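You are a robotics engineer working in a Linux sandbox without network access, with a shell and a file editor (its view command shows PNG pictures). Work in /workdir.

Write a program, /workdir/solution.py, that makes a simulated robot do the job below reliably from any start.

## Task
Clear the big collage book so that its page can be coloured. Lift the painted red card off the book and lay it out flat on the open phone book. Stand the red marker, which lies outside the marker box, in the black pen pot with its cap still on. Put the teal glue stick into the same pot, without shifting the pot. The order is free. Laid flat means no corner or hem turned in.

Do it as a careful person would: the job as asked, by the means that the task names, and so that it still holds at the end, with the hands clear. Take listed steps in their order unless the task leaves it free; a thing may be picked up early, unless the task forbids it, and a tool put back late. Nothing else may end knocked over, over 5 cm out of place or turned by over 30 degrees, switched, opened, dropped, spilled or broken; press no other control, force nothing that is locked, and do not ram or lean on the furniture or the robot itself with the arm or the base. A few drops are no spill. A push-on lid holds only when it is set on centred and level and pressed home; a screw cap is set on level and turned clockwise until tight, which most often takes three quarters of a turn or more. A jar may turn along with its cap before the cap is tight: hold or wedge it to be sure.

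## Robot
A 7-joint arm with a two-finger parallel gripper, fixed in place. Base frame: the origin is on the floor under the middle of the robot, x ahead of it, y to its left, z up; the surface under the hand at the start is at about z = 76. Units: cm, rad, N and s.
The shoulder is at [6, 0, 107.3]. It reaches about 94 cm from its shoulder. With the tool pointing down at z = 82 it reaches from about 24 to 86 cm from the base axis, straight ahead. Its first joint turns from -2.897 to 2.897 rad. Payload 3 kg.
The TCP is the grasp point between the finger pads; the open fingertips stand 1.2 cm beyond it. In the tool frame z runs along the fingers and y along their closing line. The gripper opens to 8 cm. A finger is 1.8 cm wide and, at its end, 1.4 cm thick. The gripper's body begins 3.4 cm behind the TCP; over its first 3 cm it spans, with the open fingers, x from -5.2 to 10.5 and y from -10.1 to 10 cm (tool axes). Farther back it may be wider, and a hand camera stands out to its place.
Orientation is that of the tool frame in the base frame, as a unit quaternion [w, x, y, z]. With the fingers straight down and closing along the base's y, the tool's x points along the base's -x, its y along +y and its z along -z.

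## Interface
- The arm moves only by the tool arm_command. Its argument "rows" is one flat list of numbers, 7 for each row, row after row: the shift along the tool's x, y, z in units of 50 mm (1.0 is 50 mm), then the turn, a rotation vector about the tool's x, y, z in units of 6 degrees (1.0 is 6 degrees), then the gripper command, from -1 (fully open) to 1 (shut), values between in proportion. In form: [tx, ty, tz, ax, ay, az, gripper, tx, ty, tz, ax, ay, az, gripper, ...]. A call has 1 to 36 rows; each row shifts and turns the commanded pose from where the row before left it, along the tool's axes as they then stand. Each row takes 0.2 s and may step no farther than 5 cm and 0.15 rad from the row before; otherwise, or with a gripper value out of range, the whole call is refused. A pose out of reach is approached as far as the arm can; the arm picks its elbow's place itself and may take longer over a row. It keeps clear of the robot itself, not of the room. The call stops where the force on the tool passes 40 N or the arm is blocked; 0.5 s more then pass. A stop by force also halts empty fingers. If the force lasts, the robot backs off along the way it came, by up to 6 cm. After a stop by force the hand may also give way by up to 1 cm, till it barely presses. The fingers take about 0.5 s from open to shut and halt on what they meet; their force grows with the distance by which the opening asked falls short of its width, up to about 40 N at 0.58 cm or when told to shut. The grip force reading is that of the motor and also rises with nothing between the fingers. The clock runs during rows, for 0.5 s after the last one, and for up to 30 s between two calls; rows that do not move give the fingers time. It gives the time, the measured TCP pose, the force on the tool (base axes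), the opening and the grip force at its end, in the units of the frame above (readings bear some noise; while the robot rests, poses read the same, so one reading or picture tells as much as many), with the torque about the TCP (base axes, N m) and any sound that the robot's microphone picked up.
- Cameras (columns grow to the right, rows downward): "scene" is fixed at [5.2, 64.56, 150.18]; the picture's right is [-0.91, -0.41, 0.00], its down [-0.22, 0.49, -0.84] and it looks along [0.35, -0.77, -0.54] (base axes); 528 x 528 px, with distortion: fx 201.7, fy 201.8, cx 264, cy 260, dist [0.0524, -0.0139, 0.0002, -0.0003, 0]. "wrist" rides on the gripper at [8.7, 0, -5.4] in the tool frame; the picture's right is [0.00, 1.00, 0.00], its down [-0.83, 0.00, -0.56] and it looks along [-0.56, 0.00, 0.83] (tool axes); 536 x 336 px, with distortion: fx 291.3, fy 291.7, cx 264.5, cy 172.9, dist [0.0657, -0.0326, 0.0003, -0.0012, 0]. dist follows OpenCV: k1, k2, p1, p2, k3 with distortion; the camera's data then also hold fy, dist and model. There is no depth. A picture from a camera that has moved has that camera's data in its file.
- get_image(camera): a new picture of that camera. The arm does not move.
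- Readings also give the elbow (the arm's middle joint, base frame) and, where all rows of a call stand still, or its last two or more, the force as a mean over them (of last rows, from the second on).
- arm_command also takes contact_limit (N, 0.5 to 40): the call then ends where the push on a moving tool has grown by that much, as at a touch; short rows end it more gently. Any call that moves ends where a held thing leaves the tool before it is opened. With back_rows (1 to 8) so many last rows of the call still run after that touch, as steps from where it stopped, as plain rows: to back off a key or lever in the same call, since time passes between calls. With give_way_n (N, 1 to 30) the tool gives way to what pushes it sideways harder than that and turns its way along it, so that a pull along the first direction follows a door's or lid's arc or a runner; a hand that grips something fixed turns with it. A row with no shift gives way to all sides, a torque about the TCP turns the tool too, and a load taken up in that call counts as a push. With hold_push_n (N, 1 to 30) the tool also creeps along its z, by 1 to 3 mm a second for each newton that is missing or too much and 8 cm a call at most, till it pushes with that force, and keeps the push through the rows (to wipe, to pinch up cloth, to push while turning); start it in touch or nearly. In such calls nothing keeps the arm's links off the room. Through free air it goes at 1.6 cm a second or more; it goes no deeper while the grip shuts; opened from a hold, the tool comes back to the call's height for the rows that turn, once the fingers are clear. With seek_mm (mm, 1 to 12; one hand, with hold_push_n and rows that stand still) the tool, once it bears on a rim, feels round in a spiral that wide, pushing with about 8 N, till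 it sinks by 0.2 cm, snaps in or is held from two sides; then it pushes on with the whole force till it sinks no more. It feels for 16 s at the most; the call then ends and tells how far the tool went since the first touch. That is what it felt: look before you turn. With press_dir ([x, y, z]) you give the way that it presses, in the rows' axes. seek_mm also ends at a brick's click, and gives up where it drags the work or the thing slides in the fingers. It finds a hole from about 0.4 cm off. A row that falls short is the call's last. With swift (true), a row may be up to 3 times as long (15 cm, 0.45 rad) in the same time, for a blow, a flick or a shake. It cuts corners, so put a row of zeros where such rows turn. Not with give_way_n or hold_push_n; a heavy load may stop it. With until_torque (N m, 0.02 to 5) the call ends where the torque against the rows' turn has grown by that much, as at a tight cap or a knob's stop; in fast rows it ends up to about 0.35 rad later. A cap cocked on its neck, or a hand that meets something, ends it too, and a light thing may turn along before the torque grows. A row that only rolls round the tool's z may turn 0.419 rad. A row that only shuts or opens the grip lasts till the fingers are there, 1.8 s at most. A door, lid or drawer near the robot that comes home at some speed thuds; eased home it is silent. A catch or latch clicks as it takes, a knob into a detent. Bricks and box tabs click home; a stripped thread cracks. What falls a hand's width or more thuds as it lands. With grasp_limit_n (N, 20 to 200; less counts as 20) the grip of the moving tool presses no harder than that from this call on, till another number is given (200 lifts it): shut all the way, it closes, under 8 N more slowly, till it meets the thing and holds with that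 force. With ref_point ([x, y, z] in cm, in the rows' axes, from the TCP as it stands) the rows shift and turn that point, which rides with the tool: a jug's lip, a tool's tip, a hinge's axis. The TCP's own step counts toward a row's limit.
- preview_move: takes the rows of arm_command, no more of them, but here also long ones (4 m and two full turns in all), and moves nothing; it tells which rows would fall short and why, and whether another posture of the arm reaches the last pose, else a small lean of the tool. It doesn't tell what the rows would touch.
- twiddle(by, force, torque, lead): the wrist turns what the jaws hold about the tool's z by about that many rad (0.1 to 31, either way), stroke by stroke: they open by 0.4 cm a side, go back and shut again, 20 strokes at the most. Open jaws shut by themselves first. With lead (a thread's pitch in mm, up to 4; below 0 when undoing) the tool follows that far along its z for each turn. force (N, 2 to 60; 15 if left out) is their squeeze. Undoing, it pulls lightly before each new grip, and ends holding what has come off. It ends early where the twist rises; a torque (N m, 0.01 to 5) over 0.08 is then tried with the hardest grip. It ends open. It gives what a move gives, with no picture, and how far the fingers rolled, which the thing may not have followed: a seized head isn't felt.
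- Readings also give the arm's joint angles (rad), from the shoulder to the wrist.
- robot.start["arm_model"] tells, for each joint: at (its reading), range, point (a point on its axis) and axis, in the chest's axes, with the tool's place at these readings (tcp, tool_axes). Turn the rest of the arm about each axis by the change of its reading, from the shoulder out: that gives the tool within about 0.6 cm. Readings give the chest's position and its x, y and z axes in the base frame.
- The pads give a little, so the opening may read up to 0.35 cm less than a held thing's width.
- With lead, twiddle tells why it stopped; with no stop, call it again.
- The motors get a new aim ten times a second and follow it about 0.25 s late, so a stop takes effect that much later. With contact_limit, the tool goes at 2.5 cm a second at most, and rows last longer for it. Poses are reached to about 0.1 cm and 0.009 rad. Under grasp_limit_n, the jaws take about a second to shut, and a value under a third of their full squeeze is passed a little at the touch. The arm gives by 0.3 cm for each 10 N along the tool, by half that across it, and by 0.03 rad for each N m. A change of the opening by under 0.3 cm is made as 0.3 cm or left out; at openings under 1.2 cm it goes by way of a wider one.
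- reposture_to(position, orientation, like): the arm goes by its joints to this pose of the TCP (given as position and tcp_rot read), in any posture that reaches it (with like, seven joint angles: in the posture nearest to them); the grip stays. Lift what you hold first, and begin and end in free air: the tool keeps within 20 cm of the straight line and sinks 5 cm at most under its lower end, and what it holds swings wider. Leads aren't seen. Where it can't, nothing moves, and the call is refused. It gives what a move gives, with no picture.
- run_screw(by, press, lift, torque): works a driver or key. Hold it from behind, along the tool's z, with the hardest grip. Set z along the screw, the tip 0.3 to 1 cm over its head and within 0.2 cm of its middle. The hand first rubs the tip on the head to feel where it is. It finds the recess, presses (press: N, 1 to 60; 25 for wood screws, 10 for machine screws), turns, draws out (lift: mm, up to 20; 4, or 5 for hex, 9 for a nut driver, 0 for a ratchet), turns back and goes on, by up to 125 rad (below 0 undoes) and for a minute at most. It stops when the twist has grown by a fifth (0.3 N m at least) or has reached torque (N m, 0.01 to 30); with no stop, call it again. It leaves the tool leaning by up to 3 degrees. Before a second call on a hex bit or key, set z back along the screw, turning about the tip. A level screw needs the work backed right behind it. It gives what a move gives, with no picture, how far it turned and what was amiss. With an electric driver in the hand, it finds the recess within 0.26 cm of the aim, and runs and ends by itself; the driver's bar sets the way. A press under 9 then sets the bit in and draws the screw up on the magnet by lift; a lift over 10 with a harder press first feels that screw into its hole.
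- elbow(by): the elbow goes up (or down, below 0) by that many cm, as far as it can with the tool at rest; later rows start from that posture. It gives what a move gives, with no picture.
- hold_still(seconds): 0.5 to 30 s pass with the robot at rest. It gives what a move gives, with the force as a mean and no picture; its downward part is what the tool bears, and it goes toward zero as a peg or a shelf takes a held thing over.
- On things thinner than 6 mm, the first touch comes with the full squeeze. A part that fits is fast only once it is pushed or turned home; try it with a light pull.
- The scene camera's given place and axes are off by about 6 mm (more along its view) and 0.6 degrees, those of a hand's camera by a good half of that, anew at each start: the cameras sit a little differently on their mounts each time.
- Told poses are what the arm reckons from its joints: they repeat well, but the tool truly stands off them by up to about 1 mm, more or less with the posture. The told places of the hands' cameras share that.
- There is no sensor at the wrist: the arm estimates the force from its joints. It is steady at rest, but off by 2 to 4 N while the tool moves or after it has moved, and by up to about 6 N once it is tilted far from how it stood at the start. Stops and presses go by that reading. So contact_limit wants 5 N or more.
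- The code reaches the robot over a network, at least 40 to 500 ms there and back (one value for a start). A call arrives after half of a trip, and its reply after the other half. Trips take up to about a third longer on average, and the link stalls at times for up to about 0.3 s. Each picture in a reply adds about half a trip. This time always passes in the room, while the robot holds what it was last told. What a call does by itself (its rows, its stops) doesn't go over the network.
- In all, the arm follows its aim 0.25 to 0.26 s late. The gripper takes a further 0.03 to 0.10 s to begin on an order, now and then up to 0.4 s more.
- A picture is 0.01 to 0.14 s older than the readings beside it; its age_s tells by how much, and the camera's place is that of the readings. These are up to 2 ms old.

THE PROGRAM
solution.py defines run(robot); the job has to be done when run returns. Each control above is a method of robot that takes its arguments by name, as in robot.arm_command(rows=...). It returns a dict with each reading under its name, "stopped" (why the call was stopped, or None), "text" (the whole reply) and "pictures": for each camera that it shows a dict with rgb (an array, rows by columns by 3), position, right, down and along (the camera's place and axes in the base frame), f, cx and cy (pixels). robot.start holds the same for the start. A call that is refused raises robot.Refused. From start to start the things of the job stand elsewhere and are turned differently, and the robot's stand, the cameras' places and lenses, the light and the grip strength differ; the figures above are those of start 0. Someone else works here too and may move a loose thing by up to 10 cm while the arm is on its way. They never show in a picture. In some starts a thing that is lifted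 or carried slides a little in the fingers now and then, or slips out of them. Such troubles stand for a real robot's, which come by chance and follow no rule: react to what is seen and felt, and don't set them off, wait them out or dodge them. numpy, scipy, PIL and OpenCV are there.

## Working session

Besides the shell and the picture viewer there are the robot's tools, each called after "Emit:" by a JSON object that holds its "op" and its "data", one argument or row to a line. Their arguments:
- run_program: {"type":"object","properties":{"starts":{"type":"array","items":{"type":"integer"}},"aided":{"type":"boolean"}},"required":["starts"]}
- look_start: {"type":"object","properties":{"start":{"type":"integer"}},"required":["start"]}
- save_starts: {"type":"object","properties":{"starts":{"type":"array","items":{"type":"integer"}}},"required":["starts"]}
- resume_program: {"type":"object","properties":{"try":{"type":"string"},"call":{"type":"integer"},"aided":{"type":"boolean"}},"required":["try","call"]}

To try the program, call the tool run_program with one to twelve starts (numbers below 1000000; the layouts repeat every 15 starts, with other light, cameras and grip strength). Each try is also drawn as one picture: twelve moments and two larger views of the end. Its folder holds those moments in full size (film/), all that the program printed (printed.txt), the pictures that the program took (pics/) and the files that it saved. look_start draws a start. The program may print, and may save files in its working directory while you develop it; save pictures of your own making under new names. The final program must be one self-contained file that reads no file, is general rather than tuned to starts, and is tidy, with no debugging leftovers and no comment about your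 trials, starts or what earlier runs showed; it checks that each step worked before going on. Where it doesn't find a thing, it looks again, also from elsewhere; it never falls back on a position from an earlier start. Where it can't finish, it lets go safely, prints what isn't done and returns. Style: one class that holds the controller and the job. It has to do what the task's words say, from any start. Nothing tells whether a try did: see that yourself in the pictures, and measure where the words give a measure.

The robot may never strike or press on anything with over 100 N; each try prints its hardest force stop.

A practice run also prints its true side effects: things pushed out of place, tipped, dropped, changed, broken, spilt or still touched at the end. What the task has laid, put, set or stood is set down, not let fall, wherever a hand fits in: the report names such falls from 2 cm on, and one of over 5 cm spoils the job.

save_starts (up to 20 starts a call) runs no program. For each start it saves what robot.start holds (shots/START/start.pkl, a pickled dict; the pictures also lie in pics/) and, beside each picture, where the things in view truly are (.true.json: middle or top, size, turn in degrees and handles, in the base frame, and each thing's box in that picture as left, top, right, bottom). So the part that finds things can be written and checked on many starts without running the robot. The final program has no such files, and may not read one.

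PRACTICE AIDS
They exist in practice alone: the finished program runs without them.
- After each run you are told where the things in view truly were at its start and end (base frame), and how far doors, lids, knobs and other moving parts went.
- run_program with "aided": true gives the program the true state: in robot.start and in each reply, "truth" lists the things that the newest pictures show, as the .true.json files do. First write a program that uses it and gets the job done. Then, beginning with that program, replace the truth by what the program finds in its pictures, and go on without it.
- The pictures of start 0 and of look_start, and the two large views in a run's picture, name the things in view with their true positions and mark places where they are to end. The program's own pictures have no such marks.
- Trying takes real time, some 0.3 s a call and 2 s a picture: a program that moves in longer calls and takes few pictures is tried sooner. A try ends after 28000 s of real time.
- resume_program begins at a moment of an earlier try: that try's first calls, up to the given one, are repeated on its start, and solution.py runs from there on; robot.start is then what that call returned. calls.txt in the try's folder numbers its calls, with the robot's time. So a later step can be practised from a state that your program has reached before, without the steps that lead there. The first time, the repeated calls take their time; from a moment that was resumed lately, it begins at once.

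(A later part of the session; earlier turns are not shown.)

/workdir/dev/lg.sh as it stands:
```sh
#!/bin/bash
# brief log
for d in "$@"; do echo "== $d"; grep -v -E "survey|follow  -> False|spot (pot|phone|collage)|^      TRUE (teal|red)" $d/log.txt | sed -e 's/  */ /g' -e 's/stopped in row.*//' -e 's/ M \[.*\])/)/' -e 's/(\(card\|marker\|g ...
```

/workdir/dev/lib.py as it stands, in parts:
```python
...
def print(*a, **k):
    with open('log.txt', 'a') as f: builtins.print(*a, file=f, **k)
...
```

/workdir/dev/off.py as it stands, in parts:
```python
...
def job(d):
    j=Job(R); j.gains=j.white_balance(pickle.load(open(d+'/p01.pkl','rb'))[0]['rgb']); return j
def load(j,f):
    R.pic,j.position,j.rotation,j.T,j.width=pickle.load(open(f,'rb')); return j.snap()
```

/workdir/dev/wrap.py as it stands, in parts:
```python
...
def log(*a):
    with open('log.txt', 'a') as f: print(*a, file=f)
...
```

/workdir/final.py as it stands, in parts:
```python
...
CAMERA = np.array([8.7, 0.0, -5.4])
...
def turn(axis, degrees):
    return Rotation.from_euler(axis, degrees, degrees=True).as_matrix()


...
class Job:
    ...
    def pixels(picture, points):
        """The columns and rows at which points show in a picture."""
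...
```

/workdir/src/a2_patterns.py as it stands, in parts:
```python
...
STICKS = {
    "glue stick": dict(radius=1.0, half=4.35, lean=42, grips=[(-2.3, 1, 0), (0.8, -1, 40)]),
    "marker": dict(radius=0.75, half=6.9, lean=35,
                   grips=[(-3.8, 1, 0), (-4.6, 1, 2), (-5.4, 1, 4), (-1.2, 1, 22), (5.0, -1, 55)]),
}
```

```bash
cd /workdir; cat dev/pm.py; cd runs/023_start70; ls | head -80 | tr '\n' ' '; cd /workdir; python3 dev/pm.py 3 1.0 runs/023_start70/p{17,18,19,20,22,23,43,44,45}.pkl; grep -n "stop" runs/023_start70/log.txt; sed -n 78,135p runs/023_start70/calls.txt | cut -c1-200
```

```text
import sys,pickle,cv2,numpy as np
cols=int(sys.argv[1]); sc=float(sys.argv[2]); ims=[]
for f in sys.argv[3:]:
    a=pickle.load(open(f,'rb'))[0]['rgb'][:,:,::-1]; a=cv2.resize(a,None,fx=sc,fy=sc,interpolation=cv2.INTER_AREA)
    cv2.putText(a,'/'.join(f.split('/')[-2:])[4:-4],(4,14),0,0.45,(0,255,255),1); ims.append(a)
while len(ims)%cols: ims.append(ims[0]*0)
cv2.imwrite('/workdir/dev/m.png',np.vstack([np.hstack(ims[i:i+cols]) for i in range(0,len(ims),cols)]))
calls.txt film film.png log.txt p00.pkl p01.pkl p02.pkl p03.pkl p04.pkl p05.pkl p06.pkl p07.pkl p08.pkl p09.pkl p10.pkl p11.pkl p12.pkl p13.pkl p14.pkl p15.pkl p16.pkl p17.pkl p18.pkl p19.pkl p20.pkl p21.pkl p22.pkl p23.pkl p24.pkl p25.pkl p26.pkl p27.pkl p28.pkl p29.pkl p30.pkl p31.pkl p32.pkl p33.pkl p34.pkl p35.pkl p36.pkl p37.pkl p38.pkl p39.pkl p40.pkl p41.pkl p42.pkl p43.pkl p44.pkl p45.pkl p46.pkl p47.pkl p48.pkl p49.pkl p50.pkl p51.pkl p52.pkl p53.pkl p54.pkl p55.pkl p56.pkl p57.pkl p58.pkl p59.pkl pics printed.txt solution.py 12:   stop 30 arm_command [73.62, 39.5, 79.36] [-0.2, -0.4, 1.4] stopped in row 12: the force on the tool changed by as much as was ask
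27:   stop 74 arm_command [82.56, 21.89, 77.78] [-3.0, -1.3, 2.8] stopped in row 12: the force on the tool changed by as much as was ask
32:   stop 87 arm_command [35.09, 18.4, 92.4] [-1.5, -0.8, 1.7] stopped in row 2: the force on the tool changed by as much as was aske
36:   stop 97 arm_command [34.87, 18.39, 92.39] [-0.5, -1.9, 2.1] stopped in row 2: the force on the tool changed by as much as was aske
40:   stop 107 arm_command [34.88, 18.09, 92.55] [2.4, -0.9, 1.3] stopped in row 2: the force on the tool changed by as much as was aske
42:   stop 112 arm_command [82.61, 21.85, 82.02] [-3.4, -2.5, 0.5] stopped in row 12: the force on the tool changed by as much as was ask
48:   stop 128 arm_command [82.11, 20.21, 78.45] [-3.0, -3.2, 4.4] stopped in row 4: the force on the tool changed by as much as was aske
50:   stop 132 arm_command [82.04, 20.27, 81.67] [-2.9, -1.5, 1.2] stopped in row 4: the held thing left the tool; the commanded pose is 
59:   stop 153 arm_command [81.99, 19.94, 78.52] [-1.3, -1.7, 3.2] stopped in row 2: the force on the tool changed by as much as was aske
68:   stop 174 arm_command [81.99, 20.03, 78.46] [-1.4, -1.9, 3.9] stopped in row 5: the force on the tool changed by as much as was aske
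79:   stop 215 arm_command [46.08, 54.77, 77.34] [-0.8, -1.2, 2.8] stopped in row 13: the force on the tool changed by as much as was ask
78 135.2 s arm_command
79 137.2 s arm_command
80 140.0 s reposture_to
81 140.9 s arm_command
82 141.0 s get_image
83 142.4 s arm_command
84 146.3 s reposture_to
85 147.6 s arm_command
86 147.6 s get_image
87 150.7 s arm_command
88 150.8 s get_image
89 152.2 s arm_command
90 156.1 s reposture_to
91 157.0 s arm_command
92 157.1 s get_image
93 158.9 s arm_command
94 163.4 s reposture_to
95 164.5 s arm_command
96 164.6 s get_image
97 167.7 s arm_command
98 167.8 s get_image
99 169.2 s arm_command
100 173.7 s reposture_to
101 174.6 s arm_command
102 174.7 s get_image
103 176.6 s arm_command
104 182.3 s reposture_to
105 183.5 s arm_command
106 183.5 s get_image
107 186.6 s arm_command
108 186.7 s get_image
109 188.1 s arm_command
110 195.9 s reposture_to
111 197.8 s arm_command
112 200.8 s arm_command
113 202.4 s arm_command
114 204.1 s arm_command
115 205.4 s arm_command
116 208.4 s reposture_to
117 209.4 s arm_command
118 209.4 s get_image
119 212.3 s arm_command
120 212.3 s get_image
121 213.9 s arm_command
122 215.0 s arm_command
123 218.1 s reposture_to
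124 219.8 s arm_command
125 219.9 s get_image
126 220.7 s arm_command
127 223.3 s arm_command
128 224.7 s arm_command
129 225.4 s arm_command
130 226.8 s arm_command
131 226.8 s get_image
132 228.1 s arm_command
133 230.1 s arm_command
134 231.6 s arm_command
135 233.0 s arm_command
```

View /workdir/dev/m.png

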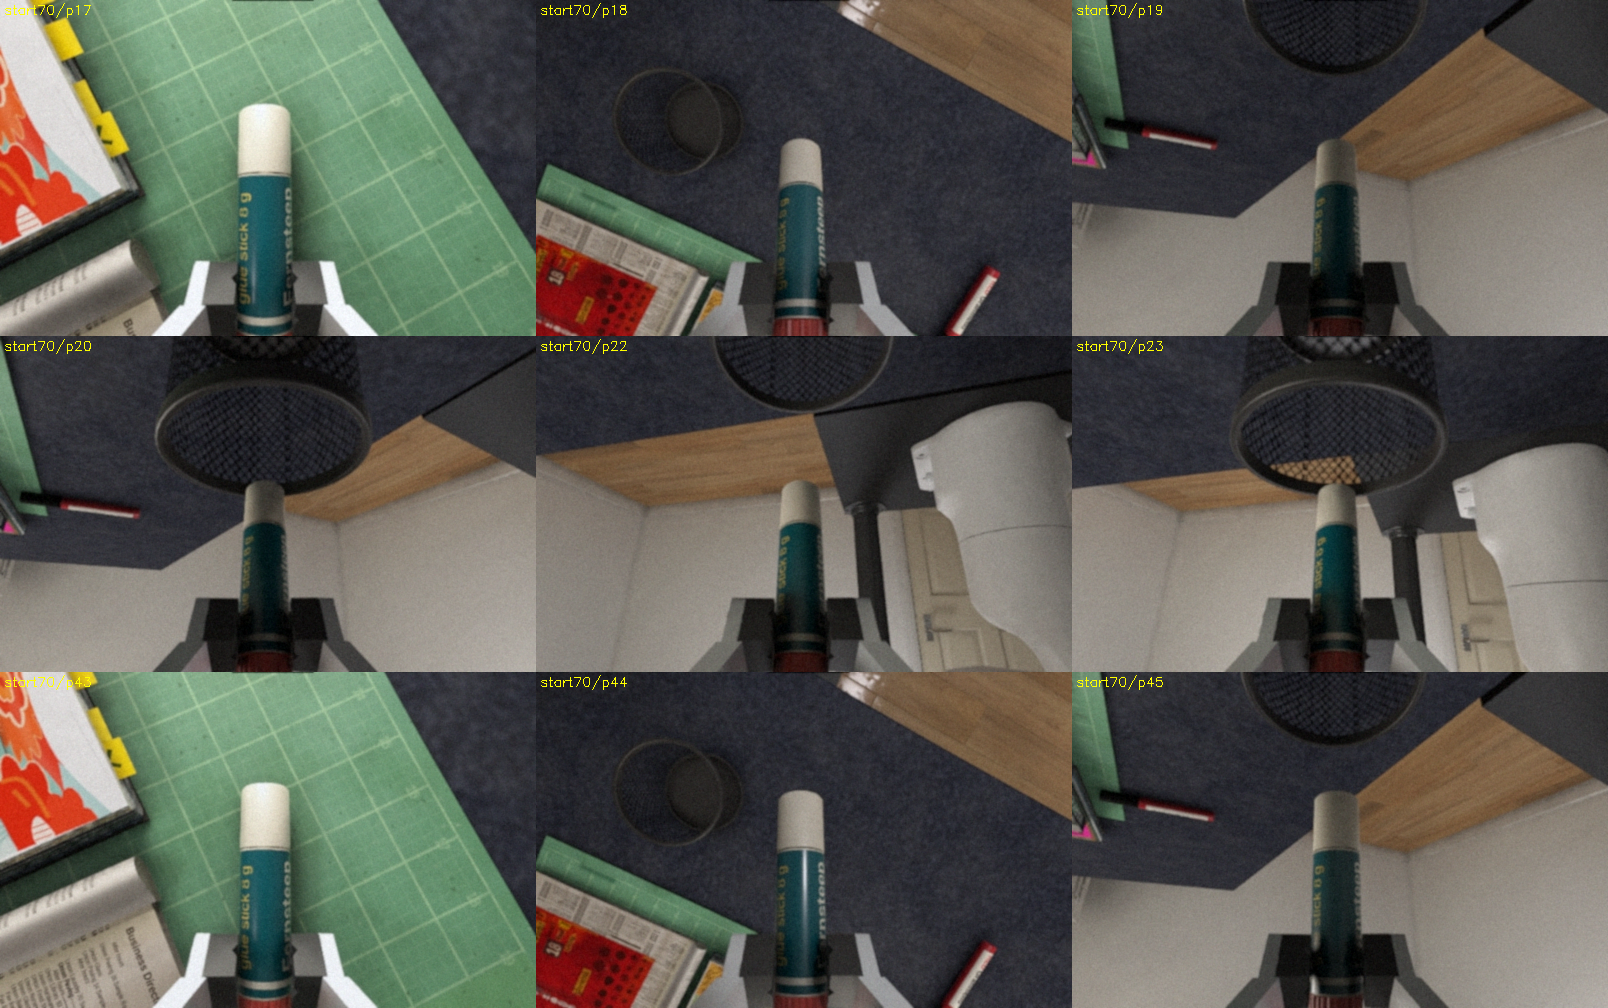

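```bash
cd /workdir; cat dev/in_hand_outline.py dev/off.py; dev/lg.sh runs/023_start62 | head -16; dev/lg.sh runs/023_start71 | tail -9; dev/lg.sh runs/023_start69 | head -14; python3 dev/pm.py 5 0.6 runs/023_start70/p{53,54,55,56,57}.pkl runs/023_start66/p{39,40,41,42,43}.pkl runs/023_start71/p{27,28,29,30,31}.pkl runs/023_start64/p{27,28,29,30,31}.pkl runs/023_start64/p{17,18,19,20,21}.pkl
```

```text
    def in_hand(self, name, picture, foot, direction):
        """The held stick's foot and direction as its two outlines in a picture give them."""
        stick = STICKS[name]
        slope = np.linalg.norm(cv2.Sobel(picture["logs"], cv2.CV_32F, 1, 0), axis=2)
        slope = cv2.GaussianBlur(np.tanh(slope), (0, 0), 0.7)
        length, side = foot @ direction, np.array([0.0, 1.0, 0.0])
        sides = (np.arange(-0.5, 0.5, 0.015)[:, None] + [-stick["outline"], stick["outline"]])[..., None] * side
        best = (0.0, foot, direction)
        for pivot in range(-50, 51, 2):
            way = turn("y", pivot) @ direction
            feet = way * length + np.arange(-1.3, 1.5, 0.07)[:, None] * np.cross(way, side)
            shafts = feet[:, None] - np.linspace(0.3, length - 2.2, 30)[:, None] * way
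            points = self.position + (shafts[:, None, None] + sides[..., None, :]) @ self.rotation.T
            columns, rows = self.pixels(picture, points.reshape(-1, 30, 3))
            seen = cv2.remap(slope, columns, rows, cv2.INTER_LINEAR, borderValue=np.nan)
            fits = np.nansum(seen, 1) / np.maximum(np.isfinite(seen).sum(1), 12)
            fits = np.sqrt(fits.reshape(len(feet), -1, 2).prod(2)).max(1)
            if fits.max() > best[0]:
                best = fits.max(), feet[fits.argmax()], way
        return best

import sys,pickle,time,glob,re,numpy as np
sys.path.insert(0,'/workdir'); from final import *
np.set_printoptions(precision=2,suppress=True,linewidth=170)
class R:
    start=pickle.load(open('/workdir/shots/0/start.pkl','rb'))
    def get_image(camera): return {'pictures':{'wrist':R.pic}}
def job(d):
    j=Job(R); j.gains=j.white_balance(pickle.load(open(d+'/p01.pkl','rb'))[0]['rgb']); return j
def load(j,f):
    R.pic,j.position,j.rotation,j.T,j.width=pickle.load(open(f,'rb')); return j.snap()
== runs/023_start62
23s c11 p4 calibrate () -> None [0.13 0.46]
30s c15 p5 spot marker (0.93 [42.28 49.89 76.9 ] 179.50)
42s c23 p8 spot card (0.88 [64.97 33.29 78.2 ] 91.00)
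48s c28 p9 refine card -> (0.85 [63.76 34.07 78.2 ] 86.00) 
48s c28 p9 push_card (181.00 10.08 5.04) -> None 
54s c32 p10 spot card (0.88 [65. 33.31 78.2 ] 91.00)
61s c37 p11 refine card -> (0.85 [65.01 32.44 78.2 ] 92.00) 
 stop 39 arm_command [73.76, 34.72, 79.3] [1.7, 1.3, 1.3] 
84s c46 p11 push_card (181.00 10.10 5.05) -> None 
86s c48 p12 spot card (0.89 [54.8 29.37 78.2 ] 92.00)
89s c50 p13 plan_scoop () -> (-0.00 0 False 2.00 14.20) 
98s c55 p14 refine card -> (0.88 [54.77 29.49 78.2 ] 91.50) 
116s c61 p14 lift_card () -> (-0.00 0 False 2.00 14.20) ([49.47 29.19 94.97] 0.14)
134s c66 p14 lay_card (-0.00 0 False 2.00 14.20) -> None 
141s c71 p15 spot card (0.89 [65.07 9.07 77.05] -1.00)
152s c82 p18 plan_release (glue stick [ 4.58 -0. 4.99] [ 0.74 -0. 0.67] (120)) -> ([39.11 47.81 85.94]) 
182s c101 p23 glue_is_in () -> True 
185s c105 p25 spot marker (0.93 [42.25 54.87 76.9 ] 179.50)
185s c105 p25 plan_grasp (marker) -> ((-3.80 1 11 False) [0.88 0.87 0.04 1.53 0.16 0.87 0.8 ]) 
193s c110 p26 refine marker -> (0.85 [42.23 54.89 76.9 ] 179.00) 
 stop 113 arm_command [46.16, 54.9, 77.31] [-1.7, -0.3, -0.3] 
207s c118 p27 pick_stick (marker) -> ([10.46 -0. 2.95] [ 0.98 -0. 0.19]) ([ 46.02 54.85 106.03] 1.46)
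209s c120 p28 plan_release (marker [10.46 -0. 2.95] [ 0.98 -0. 0.19] (90)) -> ([37.51 46.88 87.55]) 
243s c139 p33 marker_is_in () -> True 
== runs/023_start69
23s c11 p4 calibrate () -> None [-0.45 -0.05]
28s c15 p5 spot marker (0.91 [42.1 54.87 76.9 ] 177.50)
39s c23 p8 spot card (0.89 [64.92 38.36 78.2 ] 91.00)
45s c28 p9 refine card -> (0.85 [64.81 37.73 78.2 ] 91.50) 
 stop 30 arm_command [73.68, 39.7, 79.39] [0.4, 0.1, 1.3] 
66s c37 p9 push_card (180.50 10.09 5.04) -> None 
68s c39 p10 spot card (0.89 [54.71 34.56 78.2 ] 90.50)
70s c41 p11 plan_scoop () -> (2.50 0 False 0.50 14.20) 
79s c46 p12 refine card -> (0.88 [54.63 34.68 78.2 ] 90.00) 
96s c52 p12 lift_card () -> (2.50 0 False 0.50 14.20) ([49.32 37.02 94.97] 0.14)
112s c57 p12 lay_card (2.50 0 False 0.50 14.20) -> None 
120s c62 p13 spot card (0.89 [64.19 14.28 77.05] 355.00)
120s c62 p13 card_is_laid () -> True 
```

View /workdir/dev/m.png

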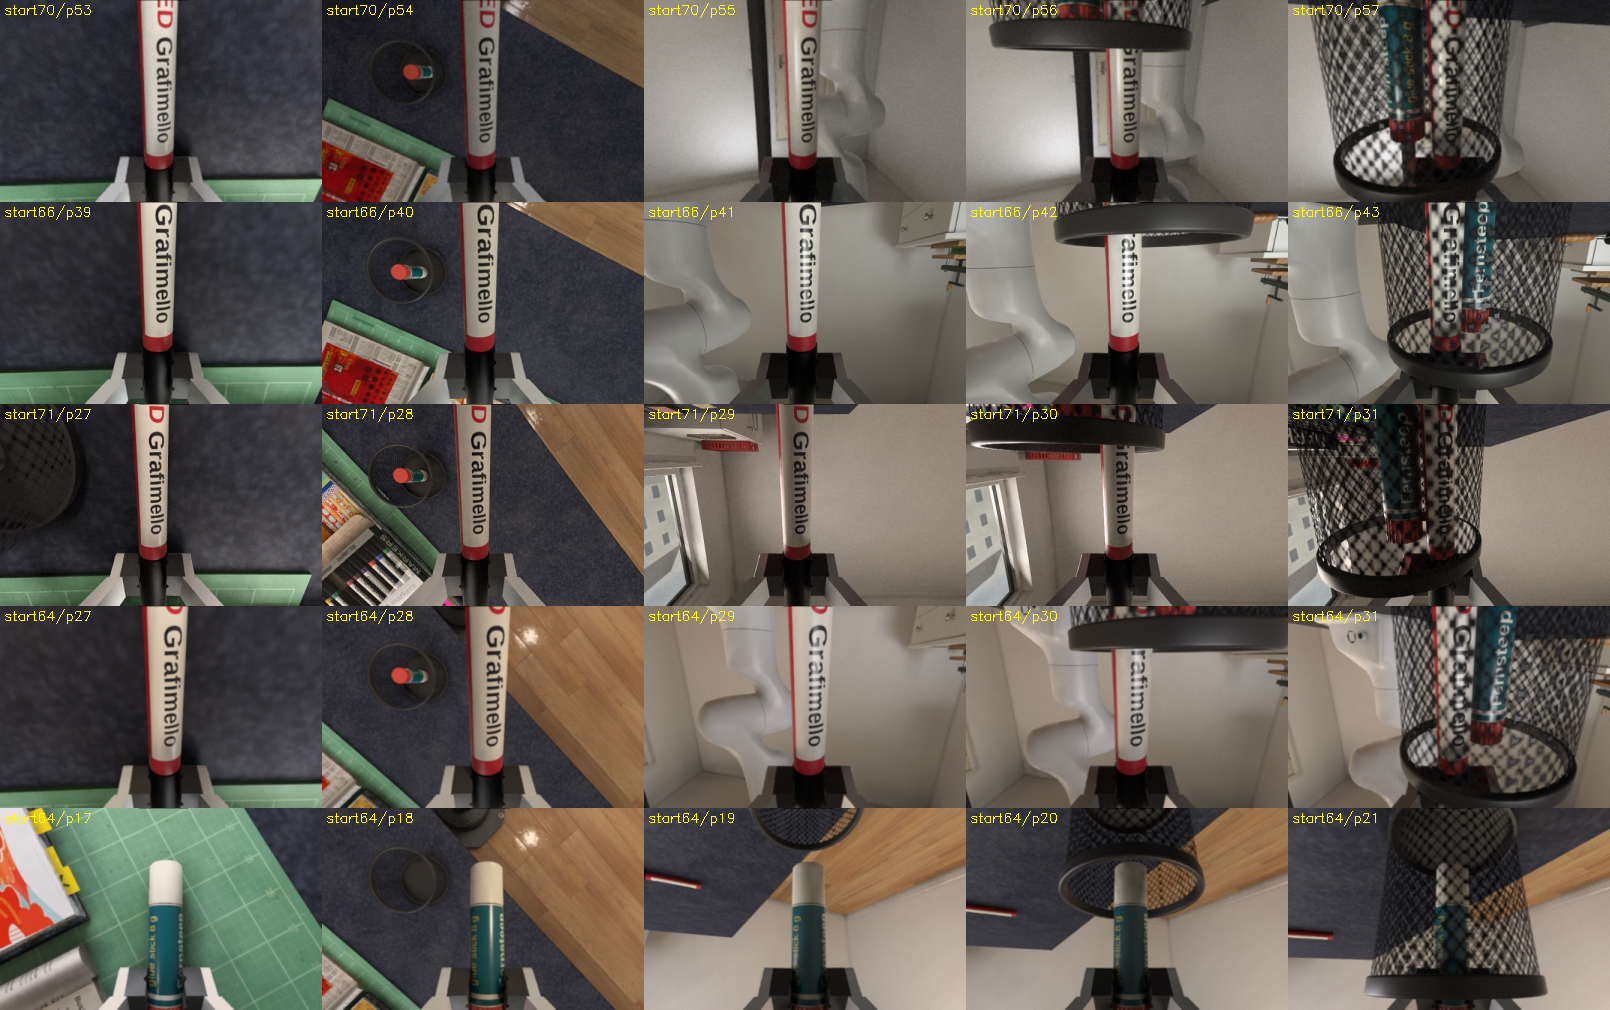

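```bash
cd /workdir; cat > dev/t10.py <<'E'
exec(open('/workdir/dev/off.py').read())
def print_of(picture, blur):
    logs=picture['logs']
    return cv2.GaussianBlur(logs,(0,0),blur)-cv2.GaussianBlur(logs,(0,0),blur,sigmaY=14)
def in_hand(self,name,picture,first,hand,foot,direction):
    radius=STICKS[name]['radius']
    side=np.array([0.,1,0]); outward=np.cross(direction,side); outward*=np.sign(outward@CAMERA)
    round_=np.radians(np.arange(-50,51,12.5))[:,None]
    ring=radius*(np.cos(round_)*outward+np.sin(round_)*side)
    skin=((foot-np.arange(0.5,foot@direction-0.3,0.07)[:,None]*direction)[:,None]+ring).reshape(-1,3)
    def sample(image,points):
        c,r=self.pixels(first,hand[0]+points@hand[1].T)
        return cv2.remap(image,c,r,cv2.INTER_LINEAR,borderValue=(np.nan,)*3).reshape(len(points),-1)
    skin=skin[np.isfinite(sample(first['logs'],skin[None])[0,::3])]
    best=np.zeros(3)
    for blur,pivots,slides,sinks in ((4,np.arange(-30,71,2.5),np.arange(-2,2.1,0.15),np.arange(-0.6,0.7,0.3)),
                (1.5,np.arange(-4,4.1,1),np.arange(-.2,.21,0.04),np.arange(-0.3,0.31,0.075))):
        then=sample(print_of(first,blur),skin[None])[0]; image=print_of(picture,blur)
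        moves=best+np.array(list(itertools.product(pivots,slides,sinks)))
        spins=turn('y',moves[:,:1]*np.sign(-direction[0]))
        shifts=moves[:,1:]@[direction,outward]
        now=np.nan_to_num(sample(image,(skin+shifts[:,None])@spins.transpose(0,2,1)))
        fits=now@then/np.linalg.norm(now,axis=1).clip(1e-6)/np.linalg.norm(then)
        fits=fits-0.05*moves[:,2]**2
        k=fits.argmax(); best=moves[k]
    return fits[k],best,spins[k]@(foot+shifts[k]),spins[k]@direction
if __name__=='__main__':
  for d in sys.argv[1:]:
    j=job(d); out=[]
    for l in open(d+'/log.txt'):
        m=re.search(r'p(\d+) pick_stick \((.*?)\) -> \(\[(.*?)\] \[(.*?)\]',l)
        if not m: continue
        n=int(m[1]); name=m[2]; foot=np.array(m[3].split(),float); di=np.array(m[4].split(),float); di/=np.linalg.norm(di)
        e=re.search(r'calibrate.*\[(.*)\]',open(d+'/log.txt').read()); j.camera_error=np.array(e[1].split(),float)*0.5
        first=load(j,f'{d}/p{n:02d}.pkl'); hand=j.position,j.rotation; s=f'{d[5:]} {name[:4]} p{n}'
        for k in (1,2,3,4):
            t=time.time(); p=load(j,f'{d}/p{n+k:02d}.pkl'); fit,mv,f,w=in_hand(j,name,p,first,hand,foot,di)
            s+=f' | {fit:.2f} {mv[0]:3.0f} {mv[1]:4.1f} {mv[2]:4.1f} d{np.linalg.norm(f-foot):.1f}'
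        print(s,f'{time.time()-t:.1f}s')
E
python3 dev/t10.py runs/023_*
```

```text
023_start62 glue p19 | 0.87  -4 -0.0 -0.1 d0.3 | 0.81   4  0.0  0.1 d0.3 | 0.81   4  0.0  0.1 d0.3 | 0.26  34  1.5 -0.1 d4.6 0.4s
023_start62 mark p29 | 0.96   1 -0.0  0.0 d0.2 | 0.89   1  0.0  0.1 d0.1 | 0.56  30 -0.3 -0.4 d5.9 | 0.61  -2  0.0 -0.1 d0.2 0.5s
023_start63 glue p17 | 0.89  13  0.1  0.1 d1.4 | 0.80  12  0.2 -0.2 d1.7 | 0.77  13  0.4 -0.1 d1.7 | 0.42  14  0.4 -0.1 d1.7 0.4s
023_start63 mark p27 | 0.97   0 -0.0  0.0 d0.0 | 0.94   0 -0.0  0.0 d0.1 | 0.77  -1  0.0  0.0 d0.2 | 0.38  -8  0.5  0.3 d2.0 0.5s
023_start64 glue p17 | 0.92   4  0.0  0.1 d0.3 | 0.78   4  0.0  0.1 d0.3 | 0.78   4  0.0  0.1 d0.3 | 0.37  21  0.7 -0.1 d2.6 0.4s
023_start64 mark p27 | 0.96   0 -0.0  0.0 d0.1 | 0.88   0 -0.0  0.0 d0.1 | 0.71   0  0.0  0.1 d0.1 | 0.48  -2  0.0 -0.1 d0.3 0.6s
023_start65 glue p17 | 0.86   6  0.0  0.1 d0.6 | 0.82   6  0.0  0.1 d0.6 | 0.81   6  0.0  0.1 d0.6 | 0.38  14  0.2  0.0 d1.6 0.4s
023_start65 mark p27 | 0.96   0 -0.0  0.0 d0.1 | 0.93   0 -0.0  0.0 d0.0 | 0.60  58 -0.0 -0.1 d10.5 | 0.66   0 -0.0  0.0 d0.0 0.5s
023_start66 glue p17 | 0.32  17 -0.1  0.0 d2.0 | 0.26  38  2.2  0.5 d4.9 | 0.28  26  0.5  0.0 d3.1 | 0.16  50  0.6 -0.1 d6.0 0.4s
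023_start66 glue p29 | 0.97  -4 -0.0 -0.1 d0.3 | 0.86   4  0.2  0.0 d0.5 | 0.84   3  0.5 -0.1 d0.6 | 0.44   8  0.5  0.3 d0.8 0.5s
023_start66 mark p39 | 0.96   0 -0.0  0.0 d0.0 | 0.90  -0  0.0  0.0 d0.1 | 0.56  34 -0.2  0.1 d6.2 | 0.50   0 -0.0 -0.1 d0.1 0.6s
023_start67 glue p17 | 0.92   1  0.0  0.0 d0.1 | 0.85  -2  0.0 -0.2 d0.1 | 0.84  -0  0.0 -0.2 d0.2 | 0.50  26  1.2 -0.4 d3.6 0.5s
023_start67 mark p27 | 0.98   0 -0.0  0.0 d0.0 | 0.90   1 -0.0  0.0 d0.2 | 0.83   0 -0.0  0.0 d0.1 | 0.51   1 -0.0  0.0 d0.2 0.9s
023_start68 glue p17 | 0.84   1 -0.0  0.0 d0.1 | 0.61   2  0.1 -0.6 d0.8 | 0.60   2  0.1 -0.6 d0.8 | 0.28  12  0.2 -0.4 d1.8 0.5s
023_start68 mark p27 | 0.98   0 -0.0  0.0 d0.0 | 0.94   1  0.0  0.1 d0.1 | 0.53  52 -0.0 -0.3 d9.8 | 0.60  -1 -0.0 -0.1 d0.1 0.6s
023_start69 glue p17 | 0.94   4 -0.0  0.2 d0.3 | 0.80   4  0.0  0.1 d0.3 | 0.81   4 -0.0  0.2 d0.3 | 0.30   8  0.0  0.2 d0.8 0.5s
023_start69 mark p27 | 0.97   0 -0.0  0.0 d0.0 | 0.91  -1  0.0  0.0 d0.2 | 0.56  38 -0.2 -0.4 d7.3 | 0.29 -10  0.6  0.3 d2.3 0.6s
023_start70 glue p17 | 0.83  28  0.3  0.0 d3.3 | 0.71  28  0.3  0.0 d3.3 | 0.72  30  0.3 -0.1 d3.6 | 0.79  32  0.3 -0.0 d3.6 0.6s
023_start70 glue p43 | 0.83   9  0.1  0.0 d1.0 | 0.65   9  0.1  0.0 d1.0 | 0.72  10  0.3  0.1 d1.1 | 0.41  11  0.4 -0.2 d1.6 0.6s
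023_start70 mark p53 | 0.98   0 -0.0  0.0 d0.1 | 0.94  -1  0.0  0.0 d0.2 | 0.51  60  0.1 -0.4 d11.1 | 0.52   0  0.0  0.1 d0.1 1.0s
023_start71 glue p17 | 0.84   4  0.0  0.1 d0.3 | 0.67   4  0.0  0.1 d0.3 | 0.68   4  0.0  0.1 d0.3 | 0.30   6  0.2 -0.4 d1.2 0.5s
023_start71 mark p27 | 0.93   0 -0.0  0.0 d0.1 | 0.87   0 -0.0  0.0 d0.1 | 0.46  45 -0.2 -0.4 d8.6 | 0.32  -8  0.4  0.1 d1.8 0.7s
023_start72 glue p17 | 0.89  -1 -0.0 -0.1 d0.0 | 0.80   4  0.0  0.0 d0.4 | 0.78  -1 -0.0 -0.1 d0.0 | 0.41  18  0.5 -0.1 d2.4 0.4s
023_start72 mark p27 | 0.97   0 -0.0  0.0 d0.0 | 0.90   0 -0.0  0.0 d0.0 | 0.53  44 -0.2 -0.3 d8.4 | 0.54   0 -0.0  0.0 d0.0 0.6s
023_start73 glue p17 | 0.91  -4 -0.0 -0.1 d0.3 | 0.81   4  0.0  0.2 d0.4 | 0.80   4  0.0  0.1 d0.3 | 0.32  24  0.9 -0.2 d3.2 0.6s
023_start73 mark p27 | 0.97   1 -0.0  0.0 d0.2 | 0.92   1 -0.0  0.0 d0.2 | 0.78  -0  0.0  0.0 d0.1 | 0.51  -1  0.0  0.0 d0.2 0.6s
```

```bash
cd /workdir; grep "spot pot" runs/023_start71/log.txt | cut -c1-80; cat > dev/t11.py <<'E'
exec(open('/workdir/dev/off.py').read())
def strip(self,name,first,hand,foot,direction):
    radius=STICKS[name]['radius']
    side=np.array([0.,1,0]); outward=np.cross(direction,side); outward*=np.sign(outward@CAMERA)
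    round_=np.radians(np.arange(-50,51,5))[:,None]
    ring=radius*(np.cos(round_)*outward+np.sin(round_)*side)
    skin=((foot-np.arange(0.5,foot@direction-2.5,0.04)[:,None]*direction)[:,None]+ring)
    return self.pixels(first,hand[0]+skin@hand[1].T)
def fine(p,c,r):
    g=p['logs'].mean(2); g=g-cv2.GaussianBlur(g,(0,0),0.1,sigmaY=4)
    v=cv2.remap(g,c,r,cv2.INTER_LINEAR,borderValue=np.nan); return v[np.isfinite(v)]
for d in sys.argv[1:]:
    j=job(d); out=[]
    for l in open(d+'/log.txt'):
        m=re.search(r'p(\d+) pick_stick \((.*?)\) -> \(\[(.*?)\] \[(.*?)\]',l)
        if not m: continue
        n=int(m[1]); name=m[2]; foot=np.array(m[3].split(),float); di=np.array(m[4].split(),float); di/=np.linalg.norm(di)
        first=load(j,f'{d}/p{n:02d}.pkl'); c,r=strip(j,name,first,(j.position,j.rotation),foot,di)
        v=[fine(load(j,f'{d}/p{n+k:02d}.pkl'),c,r) for k in (1,2,3,4)]
        cc=lambda a,b:a@b/np.linalg.norm(a)/np.linalg.norm(b)
        print(f'{d[10:]} {name[:4]} {cc(v[0],v[1]):.2f} {cc(v[1],v[2]):.2f} fin {cc(v[1],v[3]):.2f}',end=' | ')
print()
E
python3 dev/t11.py runs/023_* runs/022_start5[1-9] | fold -w 200
```

```text
18s c9 p3 spot pot (0.79 [39.78 47.09 76.4 ] 0.00)
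23s c13 p4 spot pot (0.77 [39.83 47.59 76.4 ] 0.00)
69s c41 p11 spot pot (0.80 [39.51 47.41 76.4 ] 0.00)
122s c64 p14 spot pot (0.82 [39.56 47.36 76.4 ] 0.00)
152s c82 p18 spot pot (0.57 [39.26 47.56 76.4 ] 0.00)
180s c99 p22 spot pot (0.81 [39.31 47.36 76.4 ] 0.00)
184s c103 p24 spot pot (0.83 [39.31 47.41 76.4 ] 0.00)
209s c120 p28 spot pot (0.54 [38.91 47.66 76.4 ] 0.00)
241s c137 p32 spot pot (0.71 [39.31 47.41 76.4 ] 0.00)
tart62 glue 0.94 0.97 fin 0.33 | tart62 mark 0.91 0.94 fin 0.84 | tart63 glue 0.75 -0.07 fin -0.03 | tart63 mark 0.97 0.91 fin 0.84 | tart64 glue 0.94 0.76 fin 0.40 | tart64 mark 0.85 0.87 fin 0.66 | 
tart65 glue 0.91 0.96 fin 0.45 | tart65 mark 0.98 0.86 fin 0.82 | tart66 glue -0.04 0.04 fin 0.05 | tart66 glue 0.07 0.03 fin 0.04 | tart66 mark 0.88 0.86 fin 0.77 | tart67 glue 0.93 0.98 fin 0.50 | t
art67 mark 0.88 0.94 fin 0.86 | tart68 glue 0.49 0.31 fin 0.13 | tart68 mark 0.91 0.88 fin 0.76 | tart69 glue 0.53 0.38 fin 0.27 | tart69 mark 0.85 0.82 fin 0.61 | tart70 glue 0.62 0.00 fin 0.16 | tar
t70 glue 0.80 -0.23 fin -0.09 | tart70 mark 0.98 0.89 fin 0.82 | tart71 glue 0.87 0.59 fin 0.25 | tart71 mark 0.97 0.90 fin 0.74 | tart72 glue 0.81 0.73 fin 0.34 | tart72 mark 0.97 0.91 fin 0.81 | tar
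t73 glue 0.91 0.85 fin 0.32 | tart73 mark 0.88 0.89 fin 0.74 | tart51 glue 0.93 0.93 fin 0.36 | tart51 mark 0.89 0.85 fin 0.77 | tart52 glue 0.86 0.91 fin 0.39 | tart52 mark 0.95 0.92 fin 0.90 | tart5
3 glue 0.91 0.89 fin 0.30 | tart53 mark 0.86 0.88 fin 0.84 | tart54 glue 0.89 0.83 fin 0.34 | tart54 mark 0.97 0.89 fin 0.87 | tart55 glue 0.90 0.78 fin 0.27 | tart55 mark 0.89 0.87 fin 0.75 | tart56 
glue 0.85 0.74 fin 0.41 | tart57 glue 0.93 0.93 fin 0.45 | tart57 mark 0.99 1.00 fin 0.02 | tart57 mark 0.98 0.93 fin 0.85 | tart58 glue 0.68 0.75 fin 0.42 | tart58 mark 0.89 0.88 fin 0.77 | tart59 gl
ue 0.94 0.98 fin 0.42 | tart59 mark 0.96 0.94 fin 0.76 | 
```

```bash
cd /workdir; python3 - <<'E'
s=open('dev/t11.py').read()
s=s.replace("g=g-cv2.GaussianBlur(g,(0,0),0.1,sigmaY=4)","g=cv2.GaussianBlur(g,(0,0),1.5)-cv2.GaussianBlur(g,(0,0),1.5,sigmaY=6)")
s=s.replace("cc=lambda a,b:a@b/np.linalg.norm(a)/np.linalg.norm(b)","cc=lambda a,b:np.median(abs(b-a*(a@b)/(a@a)))*10")
s=s.replace("print(f'{d[10:]} {name[:4]} {cc(v[0],v[1]):.2f} {cc(v[1],v[2]):.2f} fin {cc(v[1],v[3]):.2f}',end=' | ')","ALL.setdefault(name,[]).append([cc(v[0],v[1]),cc(v[1],v[2]),cc(v[1],v[3])])")
s=s.replace("for d in sys.argv[1:]:","ALL={}\nfor d in sys.argv[1:]:").replace("\nprint()","\nfor k,v in ALL.items(): print(k); print(np.array(v).T)")
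open('dev/t11.py','w').write(s)
E
python3 dev/t11.py runs/023_* runs/022_start5[1-9]
```

```text
glue stick
[[0.05 0.13 0.05 0.06 0.22 0.08 0.04 0.08 0.06 0.23 0.13 0.09 0.08 0.05 0.08 0.1  0.09 0.06 0.07 0.06 0.07 0.11 0.05]
 [0.07 0.27 0.06 0.07 0.2  0.15 0.05 0.21 0.15 0.44 0.27 0.12 0.11 0.05 0.09 0.12 0.12 0.1  0.1  0.06 0.1  0.11 0.07]
 [1.38 1.14 0.99 1.01 0.34 1.3  0.85 1.17 1.2  0.29 1.32 1.17 1.12 1.08 1.2  1.03 1.51 1.3  1.24 0.97 0.91 1.08 1.09]]
marker
[[0.1  0.07 0.06 0.05 0.12 0.12 0.06 0.05 0.09 0.15 0.08 0.13 0.09 0.11 0.1  0.1  0.1  0.06 0.08 0.1  0.08]
 [0.08 0.15 0.06 0.2  0.12 0.07 0.07 0.06 0.17 0.16 0.11 0.1  0.12 0.14 0.1  0.25 0.1  0.05 0.14 0.12 0.07]
 [0.84 0.85 0.84 0.82 0.9  0.68 0.71 0.9  0.87 1.13 0.85 0.85 0.91 0.71 0.78 0.8  0.91 0.37 0.65 0.9  1.02]]
```

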